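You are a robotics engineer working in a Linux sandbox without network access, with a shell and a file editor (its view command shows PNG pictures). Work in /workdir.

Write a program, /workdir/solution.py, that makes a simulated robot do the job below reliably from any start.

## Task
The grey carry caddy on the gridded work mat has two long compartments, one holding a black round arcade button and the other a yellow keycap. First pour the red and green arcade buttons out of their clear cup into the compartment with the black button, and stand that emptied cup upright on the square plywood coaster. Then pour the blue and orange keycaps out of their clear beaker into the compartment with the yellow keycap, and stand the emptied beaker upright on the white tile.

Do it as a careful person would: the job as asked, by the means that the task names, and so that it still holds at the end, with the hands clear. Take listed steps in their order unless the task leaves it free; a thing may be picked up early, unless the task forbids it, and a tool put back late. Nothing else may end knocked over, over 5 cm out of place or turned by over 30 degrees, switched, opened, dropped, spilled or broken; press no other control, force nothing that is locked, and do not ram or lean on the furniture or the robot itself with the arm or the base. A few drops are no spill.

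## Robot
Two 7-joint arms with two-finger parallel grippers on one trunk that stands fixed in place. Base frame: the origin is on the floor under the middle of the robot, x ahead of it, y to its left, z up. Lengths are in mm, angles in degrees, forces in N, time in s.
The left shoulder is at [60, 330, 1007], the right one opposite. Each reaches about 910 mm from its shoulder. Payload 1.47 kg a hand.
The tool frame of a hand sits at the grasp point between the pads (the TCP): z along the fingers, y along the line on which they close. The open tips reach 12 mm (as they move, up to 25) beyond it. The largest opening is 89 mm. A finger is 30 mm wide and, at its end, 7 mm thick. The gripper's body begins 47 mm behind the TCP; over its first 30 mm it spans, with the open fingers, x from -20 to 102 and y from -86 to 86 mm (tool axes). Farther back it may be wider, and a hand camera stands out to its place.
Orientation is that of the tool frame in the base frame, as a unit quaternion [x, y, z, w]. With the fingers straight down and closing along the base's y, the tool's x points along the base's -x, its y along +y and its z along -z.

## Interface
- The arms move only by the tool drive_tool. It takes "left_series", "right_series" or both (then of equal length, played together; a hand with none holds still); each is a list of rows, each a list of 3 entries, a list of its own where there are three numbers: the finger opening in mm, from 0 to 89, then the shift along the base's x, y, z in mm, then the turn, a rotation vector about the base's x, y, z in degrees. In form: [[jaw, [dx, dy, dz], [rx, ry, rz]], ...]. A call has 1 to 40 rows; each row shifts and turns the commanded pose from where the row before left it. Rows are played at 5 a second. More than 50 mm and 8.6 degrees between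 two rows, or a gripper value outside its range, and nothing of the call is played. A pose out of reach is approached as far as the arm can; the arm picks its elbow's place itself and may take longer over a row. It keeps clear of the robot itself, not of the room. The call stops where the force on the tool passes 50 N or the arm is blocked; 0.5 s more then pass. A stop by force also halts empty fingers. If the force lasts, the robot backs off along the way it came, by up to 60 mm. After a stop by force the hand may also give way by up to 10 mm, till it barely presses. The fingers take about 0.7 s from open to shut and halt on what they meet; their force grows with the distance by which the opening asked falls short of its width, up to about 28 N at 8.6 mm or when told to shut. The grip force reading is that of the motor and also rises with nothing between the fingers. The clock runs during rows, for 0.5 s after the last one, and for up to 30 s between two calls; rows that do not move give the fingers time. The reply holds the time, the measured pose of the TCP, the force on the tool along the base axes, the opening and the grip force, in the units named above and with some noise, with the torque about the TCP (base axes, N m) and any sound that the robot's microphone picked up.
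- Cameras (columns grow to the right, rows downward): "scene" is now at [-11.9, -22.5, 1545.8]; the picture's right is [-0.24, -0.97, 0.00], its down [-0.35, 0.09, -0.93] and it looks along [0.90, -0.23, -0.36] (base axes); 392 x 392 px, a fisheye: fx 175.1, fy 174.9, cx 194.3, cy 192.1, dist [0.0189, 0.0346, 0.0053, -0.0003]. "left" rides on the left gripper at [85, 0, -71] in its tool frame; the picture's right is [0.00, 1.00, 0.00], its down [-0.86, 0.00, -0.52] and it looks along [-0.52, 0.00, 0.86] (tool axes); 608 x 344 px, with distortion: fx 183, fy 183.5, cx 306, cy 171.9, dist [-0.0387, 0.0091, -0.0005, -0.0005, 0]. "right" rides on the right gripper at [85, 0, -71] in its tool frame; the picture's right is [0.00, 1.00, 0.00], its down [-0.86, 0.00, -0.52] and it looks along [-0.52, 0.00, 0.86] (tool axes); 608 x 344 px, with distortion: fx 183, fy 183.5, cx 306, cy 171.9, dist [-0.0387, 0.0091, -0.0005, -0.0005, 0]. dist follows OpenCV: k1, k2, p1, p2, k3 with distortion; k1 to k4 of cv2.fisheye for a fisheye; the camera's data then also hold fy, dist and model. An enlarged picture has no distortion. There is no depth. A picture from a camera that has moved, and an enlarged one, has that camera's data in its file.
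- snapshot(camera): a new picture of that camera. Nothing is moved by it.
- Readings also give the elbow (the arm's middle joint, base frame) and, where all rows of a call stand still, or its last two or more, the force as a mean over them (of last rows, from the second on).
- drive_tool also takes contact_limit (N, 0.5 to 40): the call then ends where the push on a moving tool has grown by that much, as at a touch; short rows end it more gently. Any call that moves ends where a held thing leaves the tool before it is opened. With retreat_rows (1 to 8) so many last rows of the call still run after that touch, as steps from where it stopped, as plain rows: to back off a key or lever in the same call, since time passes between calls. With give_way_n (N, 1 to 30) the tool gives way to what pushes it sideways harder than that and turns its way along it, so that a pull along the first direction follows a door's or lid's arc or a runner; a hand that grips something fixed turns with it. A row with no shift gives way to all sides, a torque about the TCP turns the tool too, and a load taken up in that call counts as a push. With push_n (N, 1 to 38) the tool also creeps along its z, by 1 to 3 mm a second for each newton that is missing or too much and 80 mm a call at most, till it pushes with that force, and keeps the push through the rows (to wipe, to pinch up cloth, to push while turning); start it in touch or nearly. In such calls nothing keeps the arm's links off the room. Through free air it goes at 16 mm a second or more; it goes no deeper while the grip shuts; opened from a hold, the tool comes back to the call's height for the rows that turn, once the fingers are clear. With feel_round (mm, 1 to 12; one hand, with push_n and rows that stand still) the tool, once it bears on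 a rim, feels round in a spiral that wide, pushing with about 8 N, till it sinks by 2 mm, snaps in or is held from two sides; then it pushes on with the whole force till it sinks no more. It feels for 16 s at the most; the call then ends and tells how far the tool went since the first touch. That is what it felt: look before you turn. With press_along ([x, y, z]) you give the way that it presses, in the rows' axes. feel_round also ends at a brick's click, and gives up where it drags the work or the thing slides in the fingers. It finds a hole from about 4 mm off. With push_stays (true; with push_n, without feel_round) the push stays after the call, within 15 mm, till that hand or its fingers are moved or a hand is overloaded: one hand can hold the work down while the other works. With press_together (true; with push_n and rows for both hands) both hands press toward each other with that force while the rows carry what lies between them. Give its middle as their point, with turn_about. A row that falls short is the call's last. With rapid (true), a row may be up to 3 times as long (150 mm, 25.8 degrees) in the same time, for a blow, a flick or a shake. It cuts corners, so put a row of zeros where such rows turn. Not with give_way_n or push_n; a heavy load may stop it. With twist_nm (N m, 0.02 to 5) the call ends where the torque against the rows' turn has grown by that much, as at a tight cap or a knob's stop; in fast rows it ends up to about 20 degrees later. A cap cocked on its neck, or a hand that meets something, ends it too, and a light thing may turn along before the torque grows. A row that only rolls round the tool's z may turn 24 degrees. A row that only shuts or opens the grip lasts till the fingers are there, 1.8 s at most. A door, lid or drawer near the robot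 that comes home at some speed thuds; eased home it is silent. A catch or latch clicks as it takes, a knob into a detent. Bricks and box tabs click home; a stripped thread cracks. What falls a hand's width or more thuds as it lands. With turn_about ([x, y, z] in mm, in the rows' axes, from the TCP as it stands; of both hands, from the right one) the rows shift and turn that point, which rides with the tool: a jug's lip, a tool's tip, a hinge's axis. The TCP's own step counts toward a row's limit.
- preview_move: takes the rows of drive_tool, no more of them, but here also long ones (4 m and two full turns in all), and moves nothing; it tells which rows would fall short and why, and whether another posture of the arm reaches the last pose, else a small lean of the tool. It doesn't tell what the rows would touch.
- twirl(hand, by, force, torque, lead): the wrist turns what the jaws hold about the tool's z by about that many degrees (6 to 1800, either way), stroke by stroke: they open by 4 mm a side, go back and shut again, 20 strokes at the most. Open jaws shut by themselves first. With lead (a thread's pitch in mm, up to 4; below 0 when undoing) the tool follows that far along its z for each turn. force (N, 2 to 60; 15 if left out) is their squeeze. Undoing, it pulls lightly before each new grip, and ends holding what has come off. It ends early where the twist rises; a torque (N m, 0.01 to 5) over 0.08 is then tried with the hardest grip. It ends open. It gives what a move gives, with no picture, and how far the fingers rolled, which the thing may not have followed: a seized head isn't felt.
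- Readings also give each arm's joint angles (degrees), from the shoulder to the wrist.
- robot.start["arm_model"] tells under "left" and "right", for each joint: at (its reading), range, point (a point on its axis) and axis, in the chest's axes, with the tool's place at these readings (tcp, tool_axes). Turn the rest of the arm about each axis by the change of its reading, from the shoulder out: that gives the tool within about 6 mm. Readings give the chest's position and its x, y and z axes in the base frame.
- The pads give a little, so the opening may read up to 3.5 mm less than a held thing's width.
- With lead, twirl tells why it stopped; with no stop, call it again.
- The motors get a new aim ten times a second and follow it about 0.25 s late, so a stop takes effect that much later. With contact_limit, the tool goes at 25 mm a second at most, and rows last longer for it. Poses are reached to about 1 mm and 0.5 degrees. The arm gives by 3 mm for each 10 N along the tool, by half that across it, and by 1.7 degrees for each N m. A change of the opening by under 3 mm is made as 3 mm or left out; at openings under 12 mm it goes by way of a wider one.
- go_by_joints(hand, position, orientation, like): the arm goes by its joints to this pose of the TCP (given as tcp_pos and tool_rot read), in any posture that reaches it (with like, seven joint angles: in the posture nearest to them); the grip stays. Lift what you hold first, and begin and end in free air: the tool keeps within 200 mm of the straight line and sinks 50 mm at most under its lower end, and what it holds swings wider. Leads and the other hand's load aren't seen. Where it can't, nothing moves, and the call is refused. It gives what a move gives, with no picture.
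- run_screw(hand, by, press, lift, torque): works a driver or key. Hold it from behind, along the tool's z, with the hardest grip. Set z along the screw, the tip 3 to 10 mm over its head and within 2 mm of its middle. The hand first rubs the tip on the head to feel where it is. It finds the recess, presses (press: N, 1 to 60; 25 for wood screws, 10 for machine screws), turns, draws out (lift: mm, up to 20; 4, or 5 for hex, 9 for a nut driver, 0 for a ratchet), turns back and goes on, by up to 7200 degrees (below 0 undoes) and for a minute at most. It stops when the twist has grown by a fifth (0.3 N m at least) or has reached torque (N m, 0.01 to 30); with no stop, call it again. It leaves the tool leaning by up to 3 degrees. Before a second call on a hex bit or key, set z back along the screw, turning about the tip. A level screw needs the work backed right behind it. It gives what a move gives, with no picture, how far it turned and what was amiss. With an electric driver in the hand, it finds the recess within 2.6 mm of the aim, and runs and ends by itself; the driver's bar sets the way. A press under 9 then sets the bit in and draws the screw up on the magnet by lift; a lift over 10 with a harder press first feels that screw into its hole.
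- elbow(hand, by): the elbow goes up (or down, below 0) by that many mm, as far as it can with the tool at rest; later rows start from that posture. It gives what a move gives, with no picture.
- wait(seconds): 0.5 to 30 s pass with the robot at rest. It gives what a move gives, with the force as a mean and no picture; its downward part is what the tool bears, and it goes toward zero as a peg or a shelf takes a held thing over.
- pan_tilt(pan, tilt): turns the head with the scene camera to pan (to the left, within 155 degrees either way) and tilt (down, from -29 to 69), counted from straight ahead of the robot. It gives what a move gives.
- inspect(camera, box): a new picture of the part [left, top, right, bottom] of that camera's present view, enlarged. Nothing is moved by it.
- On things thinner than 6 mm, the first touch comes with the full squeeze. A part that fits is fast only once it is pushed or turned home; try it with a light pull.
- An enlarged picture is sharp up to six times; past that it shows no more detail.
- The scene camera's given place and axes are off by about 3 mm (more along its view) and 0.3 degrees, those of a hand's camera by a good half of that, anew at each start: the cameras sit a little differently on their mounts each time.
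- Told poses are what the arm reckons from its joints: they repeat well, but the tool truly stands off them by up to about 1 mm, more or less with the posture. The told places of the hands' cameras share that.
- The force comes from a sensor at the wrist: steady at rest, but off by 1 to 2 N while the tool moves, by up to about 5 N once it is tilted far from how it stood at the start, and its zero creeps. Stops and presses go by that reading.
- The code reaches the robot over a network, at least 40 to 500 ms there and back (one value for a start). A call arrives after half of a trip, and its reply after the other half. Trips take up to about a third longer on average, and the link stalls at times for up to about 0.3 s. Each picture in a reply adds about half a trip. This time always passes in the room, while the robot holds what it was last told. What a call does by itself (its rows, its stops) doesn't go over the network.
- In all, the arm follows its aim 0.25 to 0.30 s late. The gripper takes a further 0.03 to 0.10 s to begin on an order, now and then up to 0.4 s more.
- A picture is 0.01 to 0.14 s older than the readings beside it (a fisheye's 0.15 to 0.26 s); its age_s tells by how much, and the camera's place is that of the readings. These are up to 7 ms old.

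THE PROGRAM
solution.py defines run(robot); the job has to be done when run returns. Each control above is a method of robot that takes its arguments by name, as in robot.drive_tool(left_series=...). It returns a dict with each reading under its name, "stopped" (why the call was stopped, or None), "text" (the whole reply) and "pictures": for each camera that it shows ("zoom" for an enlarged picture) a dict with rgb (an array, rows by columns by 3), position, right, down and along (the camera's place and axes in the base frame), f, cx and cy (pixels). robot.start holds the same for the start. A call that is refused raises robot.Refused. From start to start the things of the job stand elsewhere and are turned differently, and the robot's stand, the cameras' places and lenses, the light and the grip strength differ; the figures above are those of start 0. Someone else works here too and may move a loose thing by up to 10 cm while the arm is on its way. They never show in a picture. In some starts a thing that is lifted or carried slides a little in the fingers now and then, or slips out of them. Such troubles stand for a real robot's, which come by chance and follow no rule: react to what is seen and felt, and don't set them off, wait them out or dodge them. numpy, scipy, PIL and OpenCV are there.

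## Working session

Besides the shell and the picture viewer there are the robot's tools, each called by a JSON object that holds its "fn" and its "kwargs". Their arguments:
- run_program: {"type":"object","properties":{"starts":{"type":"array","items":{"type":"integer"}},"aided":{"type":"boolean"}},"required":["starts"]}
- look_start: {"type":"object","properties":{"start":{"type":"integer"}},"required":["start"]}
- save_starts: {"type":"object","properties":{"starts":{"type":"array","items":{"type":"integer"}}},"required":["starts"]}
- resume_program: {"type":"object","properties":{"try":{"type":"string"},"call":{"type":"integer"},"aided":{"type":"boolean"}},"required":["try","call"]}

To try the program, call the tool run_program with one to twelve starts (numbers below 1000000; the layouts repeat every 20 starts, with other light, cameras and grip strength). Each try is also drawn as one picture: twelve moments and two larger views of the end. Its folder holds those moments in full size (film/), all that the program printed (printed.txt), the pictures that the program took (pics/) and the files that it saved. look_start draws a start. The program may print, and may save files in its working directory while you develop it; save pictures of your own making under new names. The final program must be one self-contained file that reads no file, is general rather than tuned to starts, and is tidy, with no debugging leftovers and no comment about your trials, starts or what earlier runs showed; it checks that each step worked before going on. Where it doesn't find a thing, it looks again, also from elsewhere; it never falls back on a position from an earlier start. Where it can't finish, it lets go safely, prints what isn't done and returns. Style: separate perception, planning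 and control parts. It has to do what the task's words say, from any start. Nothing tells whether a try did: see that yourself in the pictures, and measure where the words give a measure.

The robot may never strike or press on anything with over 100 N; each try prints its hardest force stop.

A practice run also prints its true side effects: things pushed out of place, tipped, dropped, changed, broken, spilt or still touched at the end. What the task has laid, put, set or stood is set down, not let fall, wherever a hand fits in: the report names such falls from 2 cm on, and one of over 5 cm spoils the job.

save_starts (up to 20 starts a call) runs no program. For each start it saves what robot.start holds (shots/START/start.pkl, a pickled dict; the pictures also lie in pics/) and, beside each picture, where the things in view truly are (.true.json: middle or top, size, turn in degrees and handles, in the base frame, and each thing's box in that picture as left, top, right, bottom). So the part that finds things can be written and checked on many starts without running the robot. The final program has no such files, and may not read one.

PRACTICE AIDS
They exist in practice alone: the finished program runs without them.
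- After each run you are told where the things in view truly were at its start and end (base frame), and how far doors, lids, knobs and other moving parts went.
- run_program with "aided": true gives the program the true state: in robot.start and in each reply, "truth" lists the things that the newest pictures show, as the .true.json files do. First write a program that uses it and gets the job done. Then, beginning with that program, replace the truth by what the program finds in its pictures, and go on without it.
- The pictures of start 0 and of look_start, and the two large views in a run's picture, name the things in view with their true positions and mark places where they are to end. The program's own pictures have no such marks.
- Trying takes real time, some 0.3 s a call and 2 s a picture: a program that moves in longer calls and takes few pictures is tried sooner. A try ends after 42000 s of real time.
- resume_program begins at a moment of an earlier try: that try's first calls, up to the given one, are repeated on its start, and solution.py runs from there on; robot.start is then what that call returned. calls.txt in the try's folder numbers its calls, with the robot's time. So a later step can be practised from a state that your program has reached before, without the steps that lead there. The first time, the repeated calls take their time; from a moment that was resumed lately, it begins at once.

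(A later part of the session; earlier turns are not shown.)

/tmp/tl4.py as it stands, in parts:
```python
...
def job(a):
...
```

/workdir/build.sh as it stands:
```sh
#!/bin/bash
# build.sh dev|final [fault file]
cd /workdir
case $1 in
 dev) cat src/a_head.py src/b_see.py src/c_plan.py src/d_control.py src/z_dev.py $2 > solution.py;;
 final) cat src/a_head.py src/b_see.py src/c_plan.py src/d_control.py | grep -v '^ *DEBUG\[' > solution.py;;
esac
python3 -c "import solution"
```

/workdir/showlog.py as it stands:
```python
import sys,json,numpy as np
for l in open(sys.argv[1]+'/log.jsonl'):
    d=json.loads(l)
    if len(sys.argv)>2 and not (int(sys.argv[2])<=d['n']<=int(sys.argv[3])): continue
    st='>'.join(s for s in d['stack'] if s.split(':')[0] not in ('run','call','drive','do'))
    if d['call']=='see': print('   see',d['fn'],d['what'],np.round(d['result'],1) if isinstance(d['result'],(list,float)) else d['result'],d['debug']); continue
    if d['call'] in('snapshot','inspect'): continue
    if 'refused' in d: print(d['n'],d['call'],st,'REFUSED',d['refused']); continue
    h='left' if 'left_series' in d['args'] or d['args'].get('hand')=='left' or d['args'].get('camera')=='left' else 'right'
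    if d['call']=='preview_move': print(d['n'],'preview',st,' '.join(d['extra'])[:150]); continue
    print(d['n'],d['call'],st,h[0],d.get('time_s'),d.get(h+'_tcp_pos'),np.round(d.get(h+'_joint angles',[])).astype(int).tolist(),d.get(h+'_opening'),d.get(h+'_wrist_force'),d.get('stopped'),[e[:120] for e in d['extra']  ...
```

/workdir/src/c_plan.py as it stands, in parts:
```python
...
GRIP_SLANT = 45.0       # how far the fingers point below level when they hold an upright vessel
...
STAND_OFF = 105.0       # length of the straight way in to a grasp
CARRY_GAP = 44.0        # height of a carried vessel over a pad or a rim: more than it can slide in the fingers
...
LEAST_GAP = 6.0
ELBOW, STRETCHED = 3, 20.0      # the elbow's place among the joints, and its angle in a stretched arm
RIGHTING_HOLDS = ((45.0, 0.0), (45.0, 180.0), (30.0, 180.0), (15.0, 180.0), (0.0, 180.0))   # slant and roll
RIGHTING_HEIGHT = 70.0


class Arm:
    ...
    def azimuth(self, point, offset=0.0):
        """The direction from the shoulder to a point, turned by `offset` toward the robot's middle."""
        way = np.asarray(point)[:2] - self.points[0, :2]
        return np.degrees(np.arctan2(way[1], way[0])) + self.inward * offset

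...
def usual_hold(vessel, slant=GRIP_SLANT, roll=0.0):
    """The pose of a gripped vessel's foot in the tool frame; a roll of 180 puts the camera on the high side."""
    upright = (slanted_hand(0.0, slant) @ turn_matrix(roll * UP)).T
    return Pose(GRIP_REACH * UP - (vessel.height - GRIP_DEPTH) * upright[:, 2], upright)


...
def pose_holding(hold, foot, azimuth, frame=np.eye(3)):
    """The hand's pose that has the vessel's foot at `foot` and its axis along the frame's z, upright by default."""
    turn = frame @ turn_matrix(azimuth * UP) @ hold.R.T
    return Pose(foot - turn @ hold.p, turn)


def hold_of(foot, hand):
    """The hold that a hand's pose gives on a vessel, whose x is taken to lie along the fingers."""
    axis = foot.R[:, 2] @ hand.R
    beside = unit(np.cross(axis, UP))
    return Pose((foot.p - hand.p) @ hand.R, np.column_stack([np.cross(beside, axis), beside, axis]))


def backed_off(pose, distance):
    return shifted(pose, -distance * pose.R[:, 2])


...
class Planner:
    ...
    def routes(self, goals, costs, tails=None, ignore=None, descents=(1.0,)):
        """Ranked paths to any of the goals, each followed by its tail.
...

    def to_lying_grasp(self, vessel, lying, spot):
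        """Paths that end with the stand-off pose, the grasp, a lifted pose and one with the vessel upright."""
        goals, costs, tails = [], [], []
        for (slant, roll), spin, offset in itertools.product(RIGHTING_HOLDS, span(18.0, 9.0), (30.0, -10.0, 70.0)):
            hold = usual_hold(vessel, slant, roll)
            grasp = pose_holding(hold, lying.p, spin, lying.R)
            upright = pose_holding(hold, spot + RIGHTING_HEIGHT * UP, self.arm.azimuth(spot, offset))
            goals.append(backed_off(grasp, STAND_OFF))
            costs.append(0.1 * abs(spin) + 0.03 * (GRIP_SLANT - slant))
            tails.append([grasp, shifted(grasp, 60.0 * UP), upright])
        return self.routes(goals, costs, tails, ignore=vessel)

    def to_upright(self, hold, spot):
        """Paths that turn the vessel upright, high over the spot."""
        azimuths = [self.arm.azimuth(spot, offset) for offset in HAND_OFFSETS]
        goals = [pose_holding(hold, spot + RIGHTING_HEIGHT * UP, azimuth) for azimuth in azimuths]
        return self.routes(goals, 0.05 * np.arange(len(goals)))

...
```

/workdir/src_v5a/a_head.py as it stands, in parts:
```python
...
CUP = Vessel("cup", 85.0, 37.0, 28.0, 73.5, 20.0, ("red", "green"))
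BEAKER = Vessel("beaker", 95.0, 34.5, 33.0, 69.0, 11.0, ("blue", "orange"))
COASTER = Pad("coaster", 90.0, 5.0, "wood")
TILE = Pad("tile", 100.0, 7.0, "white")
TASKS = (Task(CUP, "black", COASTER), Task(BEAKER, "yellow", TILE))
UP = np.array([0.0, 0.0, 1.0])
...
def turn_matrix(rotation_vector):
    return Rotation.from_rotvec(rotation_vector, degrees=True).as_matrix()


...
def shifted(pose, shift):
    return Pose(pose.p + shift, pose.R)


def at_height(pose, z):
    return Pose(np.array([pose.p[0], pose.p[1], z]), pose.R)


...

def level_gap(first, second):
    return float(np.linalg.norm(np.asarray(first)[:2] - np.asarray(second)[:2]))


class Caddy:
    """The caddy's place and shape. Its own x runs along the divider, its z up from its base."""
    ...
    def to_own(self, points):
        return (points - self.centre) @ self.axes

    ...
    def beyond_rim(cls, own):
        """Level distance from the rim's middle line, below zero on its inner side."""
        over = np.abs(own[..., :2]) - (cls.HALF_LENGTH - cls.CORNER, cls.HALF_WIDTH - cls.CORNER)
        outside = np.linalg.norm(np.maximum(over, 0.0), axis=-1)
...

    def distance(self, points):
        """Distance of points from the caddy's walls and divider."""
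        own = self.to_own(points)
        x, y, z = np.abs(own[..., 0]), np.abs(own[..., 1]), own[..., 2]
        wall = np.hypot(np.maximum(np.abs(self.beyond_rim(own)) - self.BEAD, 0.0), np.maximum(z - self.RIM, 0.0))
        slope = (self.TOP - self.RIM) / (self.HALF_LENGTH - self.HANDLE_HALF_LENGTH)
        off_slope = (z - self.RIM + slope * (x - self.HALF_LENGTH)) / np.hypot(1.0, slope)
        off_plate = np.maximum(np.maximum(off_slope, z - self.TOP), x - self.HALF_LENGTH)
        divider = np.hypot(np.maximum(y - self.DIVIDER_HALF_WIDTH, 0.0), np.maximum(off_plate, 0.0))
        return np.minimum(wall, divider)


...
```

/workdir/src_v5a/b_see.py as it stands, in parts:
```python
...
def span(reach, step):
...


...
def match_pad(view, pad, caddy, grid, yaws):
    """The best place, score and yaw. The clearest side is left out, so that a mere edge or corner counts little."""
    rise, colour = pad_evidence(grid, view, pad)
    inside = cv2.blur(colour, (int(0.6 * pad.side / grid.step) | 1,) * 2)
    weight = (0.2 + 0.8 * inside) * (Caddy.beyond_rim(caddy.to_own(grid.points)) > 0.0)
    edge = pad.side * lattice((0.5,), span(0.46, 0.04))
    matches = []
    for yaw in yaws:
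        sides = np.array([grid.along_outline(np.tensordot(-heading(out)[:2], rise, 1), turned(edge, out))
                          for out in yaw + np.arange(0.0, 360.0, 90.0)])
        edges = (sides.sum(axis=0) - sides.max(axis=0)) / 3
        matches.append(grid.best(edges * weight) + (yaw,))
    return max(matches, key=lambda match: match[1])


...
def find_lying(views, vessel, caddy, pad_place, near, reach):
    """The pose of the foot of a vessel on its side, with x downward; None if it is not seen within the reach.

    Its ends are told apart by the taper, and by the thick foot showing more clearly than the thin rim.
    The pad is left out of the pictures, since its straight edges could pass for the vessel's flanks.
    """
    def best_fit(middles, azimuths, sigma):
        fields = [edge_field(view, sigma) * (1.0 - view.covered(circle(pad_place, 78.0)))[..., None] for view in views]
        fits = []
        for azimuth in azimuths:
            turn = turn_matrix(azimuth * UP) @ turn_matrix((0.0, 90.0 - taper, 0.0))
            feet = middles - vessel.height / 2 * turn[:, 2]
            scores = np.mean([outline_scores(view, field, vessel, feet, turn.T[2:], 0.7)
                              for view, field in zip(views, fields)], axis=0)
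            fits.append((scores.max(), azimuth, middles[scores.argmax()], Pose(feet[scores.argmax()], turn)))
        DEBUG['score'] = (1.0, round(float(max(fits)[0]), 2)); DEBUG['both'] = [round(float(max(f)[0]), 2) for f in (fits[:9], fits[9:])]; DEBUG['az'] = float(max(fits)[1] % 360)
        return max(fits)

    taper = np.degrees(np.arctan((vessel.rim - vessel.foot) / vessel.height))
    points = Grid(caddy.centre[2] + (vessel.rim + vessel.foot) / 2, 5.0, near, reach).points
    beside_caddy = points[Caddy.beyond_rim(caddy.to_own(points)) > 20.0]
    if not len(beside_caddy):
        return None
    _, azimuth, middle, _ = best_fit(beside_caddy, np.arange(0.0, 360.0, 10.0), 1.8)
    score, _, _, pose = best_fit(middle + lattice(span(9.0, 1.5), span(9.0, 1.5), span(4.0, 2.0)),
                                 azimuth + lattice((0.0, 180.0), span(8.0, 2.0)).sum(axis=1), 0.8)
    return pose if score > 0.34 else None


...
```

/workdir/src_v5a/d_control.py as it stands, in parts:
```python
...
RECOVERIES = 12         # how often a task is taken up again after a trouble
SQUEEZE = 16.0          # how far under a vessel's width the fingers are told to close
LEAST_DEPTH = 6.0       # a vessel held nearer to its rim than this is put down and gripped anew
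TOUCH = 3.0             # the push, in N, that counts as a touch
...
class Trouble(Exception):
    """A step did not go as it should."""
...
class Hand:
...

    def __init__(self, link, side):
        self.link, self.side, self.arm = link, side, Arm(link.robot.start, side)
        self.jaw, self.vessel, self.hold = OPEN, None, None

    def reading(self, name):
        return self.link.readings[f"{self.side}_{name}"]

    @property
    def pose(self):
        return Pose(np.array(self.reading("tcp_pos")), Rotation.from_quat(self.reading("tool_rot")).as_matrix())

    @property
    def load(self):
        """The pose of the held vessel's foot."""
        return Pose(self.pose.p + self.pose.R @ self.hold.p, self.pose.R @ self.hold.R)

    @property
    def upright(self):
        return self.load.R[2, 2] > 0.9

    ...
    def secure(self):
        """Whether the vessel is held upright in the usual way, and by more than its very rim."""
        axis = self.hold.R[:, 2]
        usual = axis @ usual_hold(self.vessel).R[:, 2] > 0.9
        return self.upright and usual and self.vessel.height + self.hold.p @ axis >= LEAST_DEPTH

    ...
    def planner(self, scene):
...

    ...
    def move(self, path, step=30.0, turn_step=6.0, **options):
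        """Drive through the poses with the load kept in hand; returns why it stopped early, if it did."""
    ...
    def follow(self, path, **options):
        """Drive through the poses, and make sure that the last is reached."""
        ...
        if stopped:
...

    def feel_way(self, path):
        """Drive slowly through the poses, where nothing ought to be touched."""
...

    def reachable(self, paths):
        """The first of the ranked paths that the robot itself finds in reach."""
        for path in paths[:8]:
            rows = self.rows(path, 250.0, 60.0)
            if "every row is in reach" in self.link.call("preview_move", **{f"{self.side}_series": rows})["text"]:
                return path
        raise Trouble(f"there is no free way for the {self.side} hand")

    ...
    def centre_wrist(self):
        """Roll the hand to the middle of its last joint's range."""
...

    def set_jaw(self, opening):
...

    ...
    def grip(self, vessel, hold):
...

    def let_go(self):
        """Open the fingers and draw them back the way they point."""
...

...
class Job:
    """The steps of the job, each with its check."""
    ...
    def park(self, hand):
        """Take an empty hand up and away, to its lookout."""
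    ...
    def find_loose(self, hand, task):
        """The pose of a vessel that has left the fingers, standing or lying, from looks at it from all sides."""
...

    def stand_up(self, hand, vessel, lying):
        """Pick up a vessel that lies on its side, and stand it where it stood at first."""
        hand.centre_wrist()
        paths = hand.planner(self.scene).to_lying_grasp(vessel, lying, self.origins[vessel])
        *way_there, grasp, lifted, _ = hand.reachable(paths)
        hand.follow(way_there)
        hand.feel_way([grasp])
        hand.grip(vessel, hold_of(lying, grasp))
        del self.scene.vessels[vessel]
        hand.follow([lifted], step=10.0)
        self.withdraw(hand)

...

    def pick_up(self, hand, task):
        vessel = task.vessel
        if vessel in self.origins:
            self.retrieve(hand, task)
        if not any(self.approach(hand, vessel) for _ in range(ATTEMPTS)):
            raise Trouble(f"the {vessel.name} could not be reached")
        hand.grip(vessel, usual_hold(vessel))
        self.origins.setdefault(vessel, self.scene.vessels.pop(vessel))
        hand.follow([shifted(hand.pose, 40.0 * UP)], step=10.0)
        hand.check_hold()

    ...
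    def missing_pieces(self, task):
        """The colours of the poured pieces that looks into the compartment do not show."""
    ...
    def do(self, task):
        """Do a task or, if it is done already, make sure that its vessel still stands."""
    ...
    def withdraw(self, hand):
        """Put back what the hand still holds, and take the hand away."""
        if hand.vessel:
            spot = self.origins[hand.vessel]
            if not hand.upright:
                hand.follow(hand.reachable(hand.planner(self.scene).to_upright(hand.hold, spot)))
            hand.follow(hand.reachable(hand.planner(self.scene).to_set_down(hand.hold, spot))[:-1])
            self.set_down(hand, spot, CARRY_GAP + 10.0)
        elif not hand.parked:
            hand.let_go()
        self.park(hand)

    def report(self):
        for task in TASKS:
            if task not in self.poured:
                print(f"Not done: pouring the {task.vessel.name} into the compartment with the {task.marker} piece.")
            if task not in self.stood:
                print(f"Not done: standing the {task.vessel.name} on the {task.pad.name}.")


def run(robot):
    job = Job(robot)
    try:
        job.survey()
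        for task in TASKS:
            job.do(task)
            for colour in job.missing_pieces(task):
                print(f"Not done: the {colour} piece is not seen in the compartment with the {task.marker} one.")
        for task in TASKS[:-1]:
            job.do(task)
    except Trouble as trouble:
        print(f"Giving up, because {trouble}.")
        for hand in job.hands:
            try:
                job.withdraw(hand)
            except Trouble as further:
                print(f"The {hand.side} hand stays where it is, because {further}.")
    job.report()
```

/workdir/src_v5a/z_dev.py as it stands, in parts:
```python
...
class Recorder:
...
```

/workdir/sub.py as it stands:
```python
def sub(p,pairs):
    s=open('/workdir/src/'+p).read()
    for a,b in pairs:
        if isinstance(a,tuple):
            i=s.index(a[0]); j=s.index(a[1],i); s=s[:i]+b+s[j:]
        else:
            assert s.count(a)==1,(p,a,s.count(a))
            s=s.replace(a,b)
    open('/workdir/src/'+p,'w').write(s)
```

```bash
cd /workdir; python3 - <<'E'
from sub import sub
sub('c_plan.py',[
("ELBOW, STRETCHED = 3, 20.0      #","ELBOW, STRETCHED = 3, 22.0      #"),
("""RIGHTING_HEIGHT = 70.0
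""","""STEEP_HOLDS = ((88.0, 0.0), (83.0, 0.0), (76.0, 0.0))
RIGHTING_HEIGHT = 70.0
"""),
(("    def to_lying_grasp(","    def to_upright("),'''    def to_rescue(self, vessel, stray, spot):
        """Paths that take a vessel from above: one that lies on its side, or one that stands in the caddy.

        They end with the stand-off pose, the grasp, a lifted pose and one with the vessel upright over the spot.
        """
        caddy = self.scene.caddy
        if is_upright(stray):
            toward_divider = caddy.yaw - 90.0 * np.sign(caddy.to_own(stray.p)[1])
            frame, holds, lift = turn_matrix(toward_divider * UP), STEEP_HOLDS, Caddy.RIM + CARRY_GAP
        else:
            frame, holds, lift = stray.R, RIGHTING_HOLDS, RIGHTING_HEIGHT
        goals, costs, tails = [], [], []
        for (slant, roll), spin, offset in itertools.product(holds, span(18.0, 9.0), (30.0, -10.0, 70.0)):
            hold = usual_hold(vessel, slant, roll)
            grasp = pose_holding(hold, stray.p, spin, frame)
            upright = pose_holding(hold, spot + lift * UP, self.arm.azimuth(spot, offset))
            goals.append(backed_off(grasp, STAND_OFF))
            costs.append(0.1 * abs(spin) + 0.03 * (GRIP_SLANT - slant))
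            tails.append([grasp, shifted(grasp, (lift - 10.0) * UP), upright])
        return self.routes(goals, costs, tails, ignore=vessel)

'''),
])
sub('a_head.py',[
('''def level_gap(first, second):''','''def is_upright(pose):
    return pose.R[2, 2] > 0.9


def level_gap(first, second):'''),
('''    def distance(self, points):''','''    def surrounds(self, points, margin=0.0):
        """Whether points, seen from above, lie within the rim or at most the margin beyond it."""
        return self.beyond_rim(self.to_own(points)) <= margin

    def distance(self, points):'''),
])
sub('b_see.py',[
("(Caddy.beyond_rim(caddy.to_own(grid.points)) > 0.0)","~caddy.surrounds(grid.points)"),
("points[Caddy.beyond_rim(caddy.to_own(points)) > 20.0]","points[~caddy.surrounds(points, 20.0)]"),
])
sub('d_control.py',[
('''    @property
    def upright(self):
        return self.load.R[2, 2] > 0.9

''',''),
("return self.upright and usual and","return is_upright(self.load) and usual and"),
("if not hand.upright:","if not is_upright(hand.load):"),
(("    def stand_up(","    def pick_up("),'''    def rescue(self, hand, vessel, stray):
        """Pick up a vessel that lies on its side or stands in the caddy, and stand it where it stood at first."""
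        hand.centre_wrist()
        paths = hand.planner(self.scene).to_rescue(vessel, stray, self.origins[vessel])
        *way_there, grasp, lifted, _ = hand.reachable(paths)
        hand.follow(way_there)
        hand.feel_way([grasp])
        hand.grip(vessel, hold_of(stray, grasp))
        del self.scene.vessels[vessel]
        hand.follow([lifted], step=10.0)
        self.withdraw(hand)

    def retrieve(self, hand, task):
        """Find a vessel that has left the fingers, and rescue it if it can't be picked up in the usual way."""
        found = self.find_loose(hand, task)
        self.scene.vessels[task.vessel] = found.p
        self.park(hand)
        if not is_upright(found):
            self.rescue(hand, task.vessel, found)
        elif self.scene.caddy.surrounds(found.p):
            self.rescue(hand, task.vessel, at_height(found, self.scene.table + Caddy.FLOOR))

'''),
('''    def report(self):''','''    def lay_down(self, hand):
        """The last resort: lower what the hand holds onto whatever is below, and take the hand away."""
        if hand.vessel:
            hand.move([at_height(hand.pose, self.scene.table)], step=2.0, contact_limit=TOUCH)
            hand.let_go()
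        self.park(hand)

    def give_up(self):
        for hand, way_out in itertools.product(self.hands, (self.withdraw, self.lay_down)):
            try:
                way_out(hand)
            except Trouble as trouble:
                print(f"The {hand.side} hand is not clear yet, because {trouble}.")

    def report(self):'''),
(("        for hand in job.hands:\n            try:\n                job.withdraw","    job.report()"),"        job.give_up()\n"),
])
E
./build.sh dev; grep -n "stand_up\|to_lying\|\.upright" solution.py; grep -n "def withdraw" -A 50 src/d_control.py
```

```text
491:    def withdraw(self, hand):
492-        """Put back what the hand still holds, and take the hand away."""
493-        if hand.vessel:
494-            spot = self.origins[hand.vessel]
495-            if not is_upright(hand.load):
496-                hand.follow(hand.reachable(hand.planner(self.scene).to_upright(hand.hold, spot)))
497-            hand.follow(hand.reachable(hand.planner(self.scene).to_set_down(hand.hold, spot))[:-1])
498-            self.set_down(hand, spot, CARRY_GAP + 10.0)
499-        elif not hand.parked:
500-            hand.let_go()
501-        self.park(hand)
502-
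503-    def lay_down(self, hand):
504-        """The last resort: lower what the hand holds onto whatever is below, and take the hand away."""
505-        if hand.vessel:
506-            hand.move([at_height(hand.pose, self.scene.table)], step=2.0, contact_limit=TOUCH)
507-            hand.let_go()
508-        self.park(hand)
509-
510-    def give_up(self):
511-        for hand, way_out in itertools.product(self.hands, (self.withdraw, self.lay_down)):
512-            try:
513-                way_out(hand)
514-            except Trouble as trouble:
515-                print(f"The {hand.side} hand is not clear yet, because {trouble}.")
516-
517-    def report(self):
518-        for task in TASKS:
519-            if task not in self.poured:
520-                print(f"Not done: pouring the {task.vessel.name} into the compartment with the {task.marker} piece.")
521-            if task not in self.stood:
522-                print(f"Not done: standing the {task.vessel.name} on the {task.pad.name}.")
523-
524-
525-def run(robot):
526-    job = Job(robot)
527-    try:
528-        job.survey()
529-        for task in TASKS:
530-            job.do(task)
531-            for colour in job.missing_pieces(task):
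532-                print(f"Not done: the {colour} piece is not seen in the compartment with the {task.marker} one.")
533-        for task in TASKS[:-1]:
534-            job.do(task)
535-    except Trouble as trouble:
536-        print(f"Giving up, because {trouble}.")
537-        job.give_up()
538-    job.report()
```

```bash
cd /workdir; cat > src/fault_q.py <<'E'

def run(robot):
    global REC
    REC = Recorder(robot)
    job = Job(REC); sc = job.scene
    sc.table = 812.0; sc.caddy = Caddy((704.0, -190.0, 812.0), 0.0)
    sc.vessels = {CUP: np.array([528.0, -635.0, 817.0]), BEAKER: np.array([668.0, 72.0, 812.0])}
    sc.pads = {COASTER: np.array([522.0, -635.0, 817.0]), TILE: np.array([531.0, 48.5, 819.0])}
    sc.compartments = {'black': -1, 'yellow': 1}
    job.origins = {CUP: np.array([656.0, -469.0, 812.0]), BEAKER: np.array([670.0, 69.0, 812.0])}
    job.poured.add(TASKS[0]); job.stood.add(TASKS[0])
    try:
        job.do(TASKS[1]); print(job.missing_pieces(TASKS[1])); job.report()
    finally: REC.log.close()
E
./build.sh dev src/fault_q.py
```

```text
(no output)
```

{"fn": "resume_program", "kwargs": {"try": "031_start2", "call": 68, "aided": true}}

```text
start 2: the program ran to its end; ended at 655 s after 238 calls; force stops 0; side effects: none; picture: runs/032_start2/film.png
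truly, at the start (base frame, mm): empty measuring cup middle [655.0, -469.0, 856.0], turned -90.0 degrees; caddy top [700.0, -248.0, 817.0], turned 0.0 degrees; arcade button middle [655.0, -456.0, 827.0], turned -90.0 degrees; arcade button middle [655.0, -482.0, 827.0], turned -90.0 degrees; plywood coaster middle [520.0, -633.0, 815.0], turned -49.0 degrees; lab beaker middle [668.0, 71.0, 860.0], turned 0.0 degrees; caddy top [700.0, -131.0, 817.0], turned 0.0 degrees; transfer tile middle [529.0, 51.0, 816.0], turned -98.0 degrees
truly, at the end (base frame, mm): empty measuring cup middle [524.0, -634.0, 861.0], turned -126.0 degrees; caddy top [700.0, -248.0, 817.0], turned 0.0 degrees; arcade button middle [660.0, -212.0, 827.0], turned 158.0 degrees; arcade button middle [630.0, -235.0, 827.0], turned 171.0 degrees; plywood coaster middle [520.0, -633.0, 815.0], turned -49.0 degrees; lab beaker middle [532.0, 49.0, 867.0], turned -106.0 degrees; caddy top [700.0, -131.0, 817.0], turned 0.0 degrees; keycap middle [602.0, -173.0, 826.0], turned 3.0 degrees; keycap middle [823.0, 84.0, 818.0], turned 169.0 degrees; transfer tile middle [529.0, 51.0, 816.0], turned -98.0 degrees; carry caddy middle [700.0, -189.0, 918.0], turned 0.0 degrees
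truly, parts that move: end cabinet first drawer slides from 0 (shut) to 383 (open) mm: 0 at the start, 0 to 0 on the way, 0 at the end; wide cabinet first drawer slides from 0 (shut) to 317 (open) mm: 0 at the start, 0 to 0 on the way, 0 at the end; middle cabinet first drawer slides from 0 (shut) to 383 (open) mm: 0 at the start, 0 to 0 on the way, 0 at the end
Trying again, because there is no free way for the left hand.
Trying again, because there is no free way for the left hand.
Trying again, because there is no free way for the left hand.
['orange']
```

```bash
cd /workdir; python3 showlog.py runs/032_start2 | grep -v "close_views" | sed -E 's/:[0-9]+//g' | cut -c1-230 | head -90
```

```text
   see find_standing ['beaker'] None {'score': [1.0, 0.16], 'each': [0.09, 0.29, 0.13, 0.12]}
   see find_lying ['beaker'] [701.7  78.8 849. ] {'score': [1.0, 0.54], 'both': [0.54, 0.42], 'az': 10.0}
   see find_lying ['beaker'] [703.2  77.3 847. ] {'score': [1.0, 0.52], 'both': [0.52, 0.42], 'az': 10.0}
33 drive_tool advance>pick_up>retrieve>park>move l 227.3 [704.7, 160.5, 1142.1] [30, 34, -42, 56, 48, 86, 59] 88.8 [0.9, 0.2, -0.4] None []
34 go_by_joints advance>pick_up>retrieve>park>go_by_joints l 229.8 [499.3, 379.5, 1202.3] [-11, -9, 1, 91, 6, 90, 146] 88.8 [1.0, 0.8, 0.5] None []
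35 drive_tool advance>pick_up>retrieve>rescue>centre_wrist>follow>move l 235.4 [500.2, 379.9, 1202.0] [-1, -10, -8, 91, 4, 90, 1] 88.8 [0.6, 0.7, 0.3] None []
36 preview advance>pick_up>retrieve>rescue>reachable left hand would fall short: row 4, 5, 6, 7 (row 4: the arm is stretched; short by 78.0 mm and 2.0 degrees; another posture of the arm reaches the last
37 preview advance>pick_up>retrieve>rescue>reachable left hand would fall short: row 4, 5, 6, 7 (row 4: the arm is stretched; short by 78.0 mm and 2.0 degrees; another posture of the arm reaches the last
38 preview advance>pick_up>retrieve>rescue>reachable left hand would fall short: row 4, 5, 6 (row 4: the arm is stretched; short by 78.0 mm and 2.0 degrees; another posture of the arm reaches the last po
39 preview advance>pick_up>retrieve>rescue>reachable left hand would fall short: row 4, 5, 6 (row 4: the arm is stretched; short by 37.0 mm and 1.0 degrees; another posture of the arm reaches the last po
40 preview advance>pick_up>retrieve>rescue>reachable left hand would fall short: row 4, 5, 6 (row 4: the arm is stretched; short by 37.0 mm and 1.0 degrees; another posture of the arm reaches the last po
41 preview advance>pick_up>retrieve>rescue>reachable left hand would fall short: row 4, 5, 6 (row 4: the arm is stretched; short by 37.0 mm and 1.0 degrees; another posture of the arm reaches the last po
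42 preview advance>pick_up>retrieve>rescue>reachable left hand would fall short: row 4, 5, 6, 7 (row 4: the arm is stretched; short by 113.0 mm and 4.0 degrees; another posture of the arm reaches the las
43 preview advance>pick_up>retrieve>rescue>reachable left hand would fall short: row 4, 5, 6, 7 (row 4: the arm is stretched; short by 113.0 mm and 4.0 degrees; another posture of the arm reaches the las
44 pan_tilt recover>locate_caddy>search>overview r 238.8 [500.0, -380.4, 1201.9] [-13, -9, 3, 90, 6, 91, 145] 88.8 [-0.7, -0.1, -0.1] None []
   see find_caddy [] [ 704. -190.  812.    0.] {'score': 0.41785213351249695}
   see find_standing ['beaker'] None {'score': [1.0, 0.12], 'each': [0.11, 0.21, 0.03, 0.11]}
   see find_lying ['beaker'] [703.   77.5 847. ] {'score': [1.0, 0.54], 'both': [0.54, 0.39], 'az': 10.0}
   see find_lying ['beaker'] [703.   77.5 849. ] {'score': [1.0, 0.52], 'both': [0.52, 0.39], 'az': 10.0}
80 drive_tool advance>pick_up>retrieve>park>move l 320.9 [705.5, 158.8, 1142.2] [28, 32, -38, 56, 45, 84, 60] 88.8 [1.6, 0.5, 0.1] None []
81 go_by_joints advance>pick_up>retrieve>park>go_by_joints l 323.4 [499.5, 380.0, 1202.5] [-11, -9, 1, 90, 6, 90, 146] 88.8 [1.4, 0.9, 0.0] None []
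82 drive_tool advance>pick_up>retrieve>rescue>centre_wrist>follow>move l 328.9 [499.8, 380.1, 1202.5] [-1, -9, -7, 90, 4, 90, 2] 88.8 [1.0, 0.6, 0.0] None []
83 preview advance>pick_up>retrieve>rescue>reachable left hand would fall short: row 4, 5, 6, 7 (row 4: the arm is stretched; short by 81.0 mm and 2.0 degrees; another posture of the arm reaches the last
84 preview advance>pick_up>retrieve>rescue>reachable left hand would fall short: row 4, 5, 6, 7 (row 4: the arm is stretched; short by 81.0 mm and 2.0 degrees; another posture of the arm reaches the last
85 preview advance>pick_up>retrieve>rescue>reachable left hand would fall short: row 4, 5, 6 (row 4: the arm is stretched; short by 38.0 mm and 1.0 degrees; another posture of the arm reaches the last po
86 preview advance>pick_up>retrieve>rescue>reachable left hand would fall short: row 4, 5, 6 (row 4: the arm is stretched; short by 38.0 mm and 1.0 degrees; another posture of the arm reaches the last po
87 preview advance>pick_up>retrieve>rescue>reachable left hand would fall short: row 4, 5, 6 (row 4: the arm is stretched; short by 38.0 mm and 1.0 degrees; another posture of the arm reaches the last po
88 preview advance>pick_up>retrieve>rescue>reachable left hand would fall short: row 3, 4, 5, 6, 7 (row 3: the arm is stretched; short by 20.0 mm and 1.0 degrees; another posture of the arm reaches the l
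89 preview advance>pick_up>retrieve>rescue>reachable left hand would fall short: row 3, 4, 5, 6, 7 (row 3: the arm is stretched; short by 20.0 mm and 1.0 degrees; another posture of the arm reaches the l
90 preview advance>pick_up>retrieve>rescue>reachable left hand would fall short: row 3, 4, 5, 6, 7 (row 3: the arm is stretched; short by 20.0 mm and 1.0 degrees; another posture of the arm reaches the l
91 pan_tilt recover>locate_caddy>search>overview r 332.0 [500.0, -380.4, 1201.9] [-13, -9, 3, 90, 6, 91, 145] 88.8 [-0.5, -0.2, -0.1] None []
   see find_caddy [] [ 704. -190.  812.    0.] {'score': 0.4101964831352234}
   see find_standing ['beaker'] None {'score': [1.0, 0.12], 'each': [0.1, 0.22, 0.04, 0.12]}
   see find_lying ['beaker'] [703.2  77.8 847. ] {'score': [1.0, 0.55], 'both': [0.55, 0.39], 'az': 10.0}
   see find_lying ['beaker'] [703.2  77.8 847. ] {'score': [1.0, 0.52], 'both': [0.52, 0.39], 'az': 10.0}
127 drive_tool advance>pick_up>retrieve>park>move l 412.8 [706.2, 158.8, 1142.4] [29, 33, -39, 55, 46, 85, 60] 88.8 [1.1, 0.8, 0.1] None []
128 go_by_joints advance>pick_up>retrieve>park>go_by_joints l 415.3 [498.9, 379.7, 1202.1] [-12, -9, 2, 90, 6, 91, 145] 88.8 [0.7, 0.7, 0.1] None []
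129 drive_tool advance>pick_up>retrieve>rescue>centre_wrist>follow>move l 420.9 [500.0, 379.4, 1202.5] [-2, -9, -7, 90, 5, 90, 1] 88.8 [0.7, 0.8, 0.0] None []
130 preview advance>pick_up>retrieve>rescue>reachable left hand would fall short: row 4, 5, 6 (row 4: the arm is stretched; short by 39.0 mm and 1.0 degrees; another posture of the arm reaches the last po
131 preview advance>pick_up>retrieve>rescue>reachable left hand would fall short: row 4, 5, 6 (row 4: the arm is stretched; short by 39.0 mm and 1.0 degrees; another posture of the arm reaches the last po
132 preview advance>pick_up>retrieve>rescue>reachable left hand would fall short: row 4, 5, 6, 7 (row 4: the arm is stretched; short by 78.0 mm and 2.0 degrees; another posture of the arm reaches the last
133 preview advance>pick_up>retrieve>rescue>reachable left hand would fall short: row 4, 5, 6, 7 (row 4: the arm is stretched; short by 78.0 mm and 2.0 degrees; another posture of the arm reaches the last
134 preview advance>pick_up>retrieve>rescue>reachable left hand would fall short: row 4, 5, 6 (row 4: the arm is stretched; short by 78.0 mm and 2.0 degrees; another posture of the arm reaches the last po
135 preview advance>pick_up>retrieve>rescue>reachable left hand would fall short: row 4, 5, 6, 7 (row 4: the arm is stretched; short by 116.0 mm and 4.0 degrees; another posture of the arm reaches the las
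136 preview advance>pick_up>retrieve>rescue>reachable left hand would fall short: row 4, 5, 6, 7 (row 4: the arm is stretched; short by 116.0 mm and 4.0 degrees; another posture of the arm reaches the las
137 preview advance>pick_up>retrieve>rescue>reachable left hand would fall short: row 4, 5, 6, 7 (row 4: the arm is stretched; short by 116.0 mm and 4.0 degrees; another posture of the arm reaches the las
138 pan_tilt recover>locate_caddy>search>overview r 423.6 [500.0, -380.4, 1201.9] [-13, -9, 3, 90, 6, 91, 145] 88.8 [-0.5, -0.5, -0.1] None []
   see find_caddy [] [ 704. -190.  812.    0.] {'score': 0.4152221828699112}
   see find_standing ['beaker'] None {'score': [1.0, 0.12], 'each': [0.11, 0.23, 0.04, 0.1]}
   see find_lying ['beaker'] [702.9  78.  849. ] {'score': [1.0, 0.56], 'both': [0.56, 0.39], 'az': 10.0}
   see find_lying ['beaker'] [702.9  78.  849. ] {'score': [1.0, 0.53], 'both': [0.53, 0.39], 'az': 10.0}
174 drive_tool advance>pick_up>retrieve>park>move l 500.8 [704.4, 159.0, 1142.2] [28, 32, -37, 56, 44, 84, 60] 88.8 [1.1, 0.9, 0.0] None []
175 go_by_joints advance>pick_up>retrieve>park>go_by_joints l 503.2 [499.4, 379.4, 1201.8] [-10, -10, 1, 91, 6, 90, 146] 88.8 [0.6, 1.2, -0.1] None []
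176 drive_tool advance>pick_up>retrieve>rescue>centre_wrist>follow>move l 508.8 [500.0, 379.5, 1201.9] [0, -10, -8, 91, 4, 90, 1] 88.8 [0.5, 0.9, 0.4] None []
177 preview advance>pick_up>retrieve>rescue>reachable every row is in reach
178 drive_tool advance>pick_up>retrieve>rescue>follow>move l 515.4 [764.2, 123.7, 956.1] [10, 61, 3, 28, 14, 83, 21] 88.8 [0.7, 0.7, 0.1] None []
179 drive_tool advance>pick_up>retrieve>rescue>feel_way>follow>move l 521.0 [771.1, 91.4, 855.1] [13, 64, 3, 39, 14, 69, 19] 88.8 [0.4, 1.0, 0.0] None []
180 drive_tool advance>pick_up>retrieve>rescue>grip>set_jaw l 522.4 [771.2, 91.4, 855.2] [13, 64, 3, 39, 14, 69, 19] 69.9 [0.9, 1.0, 0.5] None []
181 drive_tool advance>pick_up>retrieve>rescue>follow>move l 524.8 [768.4, 92.8, 916.1] [12, 67, 5, 25, 12, 80, 23] 69.3 [0.9, 1.1, -1.1] None []
182 preview advance>pick_up>retrieve>rescue>withdraw>reachable every row is in reach
183 drive_tool advance>pick_up>retrieve>rescue>withdraw>follow>move l 530.8 [674.2, 73.2, 952.5] [-14, 82, 52, 36, 34, 98, -104] 69.3 [0.6, 2.2, -1.5] None []
184 preview advance>pick_up>retrieve>rescue>withdraw>reachable every row is in reach
185 drive_tool advance>pick_up>retrieve>rescue>withdraw>follow>move l 534.7 [669.5, 74.5, 925.5] [-39, 63, 59, 95, 57, 50, -131] 69.3 [0.6, 1.9, -1.3] None []
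186 drive_tool advance>pick_up>retrieve>rescue>withdraw>set_down>move l 540.1 [670.2, 74.5, 883.1] [-37, 68, 56, 93, 55, 50, -134] 69.3 [0.8, 1.8, 0.6] stopped in row 24 (left hand): the force on the tool changed by as much as was
187 drive_tool advance>pick_up>retrieve>rescue>withdraw>set_down>let_go>set_jaw l 541.6 [670.2, 74.5, 883.1] [-37, 68, 56, 93, 55, 50, -134] 88.4 [0.8, 1.9, 0.2] None []
188 drive_tool advance>pick_up>retrieve>rescue>withdraw>set_down>let_go>move l 543.6 [657.3, 178.9, 883.8] [-48, 65, 53, 96, 51, 61, -132] 88.4 [0.7, 1.4, -0.1] None []
189 drive_tool advance>pick_up>retrieve>rescue>withdraw>park>move l 546.2 [657.6, 179.6, 1141.6] [-57, 41, 68, 94, 58, 66, -109] 88.4 [0.9, 1.9, -0.2] None []
190 go_by_joints advance>pick_up>retrieve>rescue>withdraw>park>go_by_joints l 552.0 [499.4, 379.9, 1202.9] [-14, -9, 3, 90, 6, 91, 145] 88.4 [0.6, 1.1, 0.2] None []
191 preview advance>pick_up><genexpr>>approach>reachable every row is in reach
192 drive_tool advance>pick_up><genexpr>>approach>follow>move l 556.2 [623.1, 131.5, 958.3] [2, 9, 14, 120, 62, 27, 90] 88.4 [1.1, 0.8, 0.4] None []
   see find_standing ['beaker'] [669.  67. 812.] {'score': [1.0, 0.41], 'each': [0.41]}
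194 drive_tool advance>pick_up><genexpr>>approach>feel_way>follow>move l 559.1 [643.9, 101.5, 926.2] [4, 17, 16, 115, 65, 22, 88] 88.4 [1.0, 1.0, 0.6] None []
   see find_standing ['beaker'] [670.  64. 812.] {'score': [1.0, 0.52], 'each': [0.52]}
196 drive_tool advance>pick_up><genexpr>>approach>feel_way>follow>move l 562.3 [666.4, 67.0, 886.0] [7, 27, 17, 108, 66, 17, 87] 88.4 [1.1, 1.1, 0.2] None []
   see find_standing ['beaker'] [671.  63. 812.] {'score': [1.0, 0.49], 'each': [0.49]}
198 drive_tool advance>pick_up>grip>set_jaw l 564.2 [666.8, 67.5, 886.8] [7, 27, 17, 108, 66, 17, 87] 68.5 [2.1, 1.5, 1.8] None []
199 drive_tool advance>pick_up>follow>move l 565.8 [666.4, 67.7, 926.3] [9, 22, 14, 108, 60, 21, 95] 68.5 [1.3, 1.1, -0.8] None []
   see find_hold ['beaker'] [46.5 -2.  55.5] {'score': 0.55, 'change': [-3.0, -2.0, 0.0, 0.0]}
201 preview advance>pour>bring_over>reachable every row is in reach
202 drive_tool advance>pour>bring_over>carry>follow>move l 570.2 [666.4, 67.6, 1047.0] [12, 13, 7, 103, 44, 33, 115] 68.5 [1.4, 1.2, -1.1] None []
   see find_hold ['beaker'] [45.5 -1.  54.5] {'score': 0.5, 'change': [-4.0, -1.0, -1.0, 0.0]}
204 pan_tilt advance>pour>bring_over>carry>locate_caddy>search>overview r 572.9 [500.0, -380.4, 1201.9] [-13, -9, 3, 90, 6, 91, 145] 88.8 [-0.5, -0.5, 0.2] None []
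   see find_caddy [] [ 704. -190.  812.    0.] {'score': 0.4579886198043823}
207 drive_tool advance>pour>bring_over>carry>follow>move l 582.2 [700.7, -114.6, 1047.4] [36, 34, -2, 77, 21, 26, 154] 68.5 [0.6, 1.4, -1.1] None []
   see find_hold ['beaker'] [46.4 -1.  53.6] {'score': 0.52, 'change': [-4.0, -1.0, -1.0, 1.0]}
209 pan_tilt advance>pour>bring_over>carry>locate_caddy>search>overview r 584.8 [500.0, -380.3, 1201.9] [-13, -9, 3, 90, 6, 91, 145] 88.8 [-0.5, -0.4, 0.3] None []
   see find_caddy [] [ 704. -190.  812.    0.] {'score': 0.39907604455947876}
212 drive_tool advance>pour>tip>follow>move l 600.5 [671.8, -116.8, 991.6] [41, 44, 1, 99, 20, -45, 24] 68.5 [1.0, 1.6, -0.1] None []
213 drive_tool advance>pour>tip>follow>move l 601.7 [664.5, -117.1, 992.7] [47, 47, -4, 97, 26, -52, 16] 68.5 [1.3, 1.7, -0.2] None ['heard: thud']
214 wait advance>pour>tip r 603.2 [500.0, -380.4, 1201.9] [-13, -9, 3, 90, 6, 91, 145] 88.8 [-0.3, -0.5, -0.2] None []
```

View /workdir/runs/032_start2/film.png

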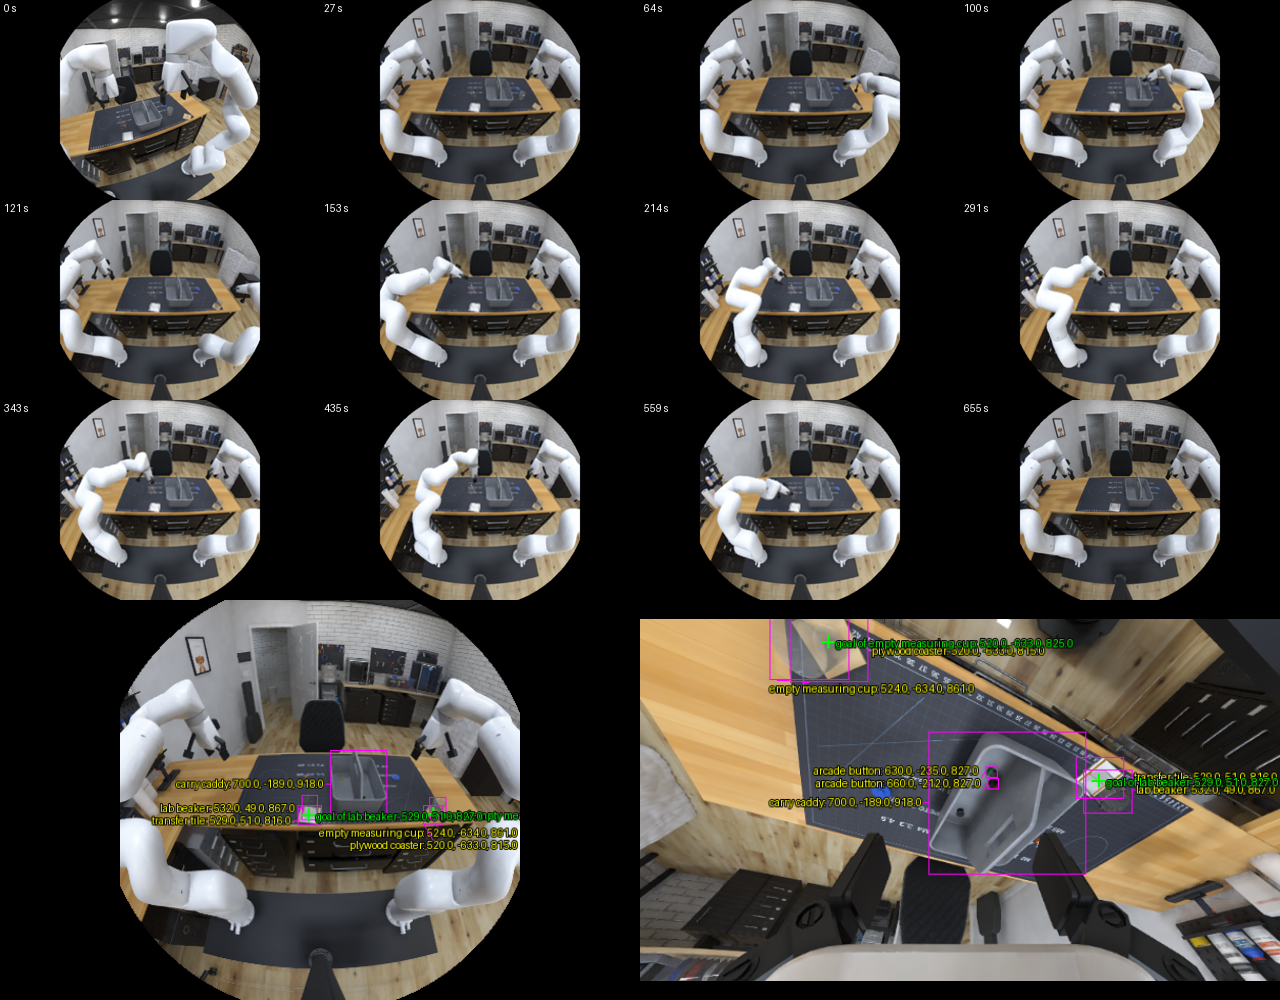

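```bash
cd /workdir; python3 - <<'E'
from sub import sub
sub('d_control.py',[
("for path in paths[:8]:","for path in paths[:PREVIEWS]:"),
("""SQUEEZE = 16.0 ""","""PREVIEWS = 40           # how many planned paths are put to the robot before a move is given up
SQUEEZE = 16.0 """),
])
E
cat > src/fault_f.py <<'E'

# ---- injected faults: each emptied vessel is let go once, upright over its compartment
_stand, DONE = Job.stand, set()
def stand(job, hand, task):
    vessel = task.vessel
    if vessel in DONE: return _stand(job, hand, task)
    DONE.add(vessel)
    caddy = job.scene.caddy; own = caddy.to_own(hand.load.p)
    print('DROP', vessel.name, own.round())
    hand.vessel = None; hand.set_jaw(vessel.width + 3.0)
    raise Trouble('of a forced drop')
Job.stand = stand
RECOVERIES = 3
E
./build.sh dev src/fault_f.py
```

```text
(no output)
```

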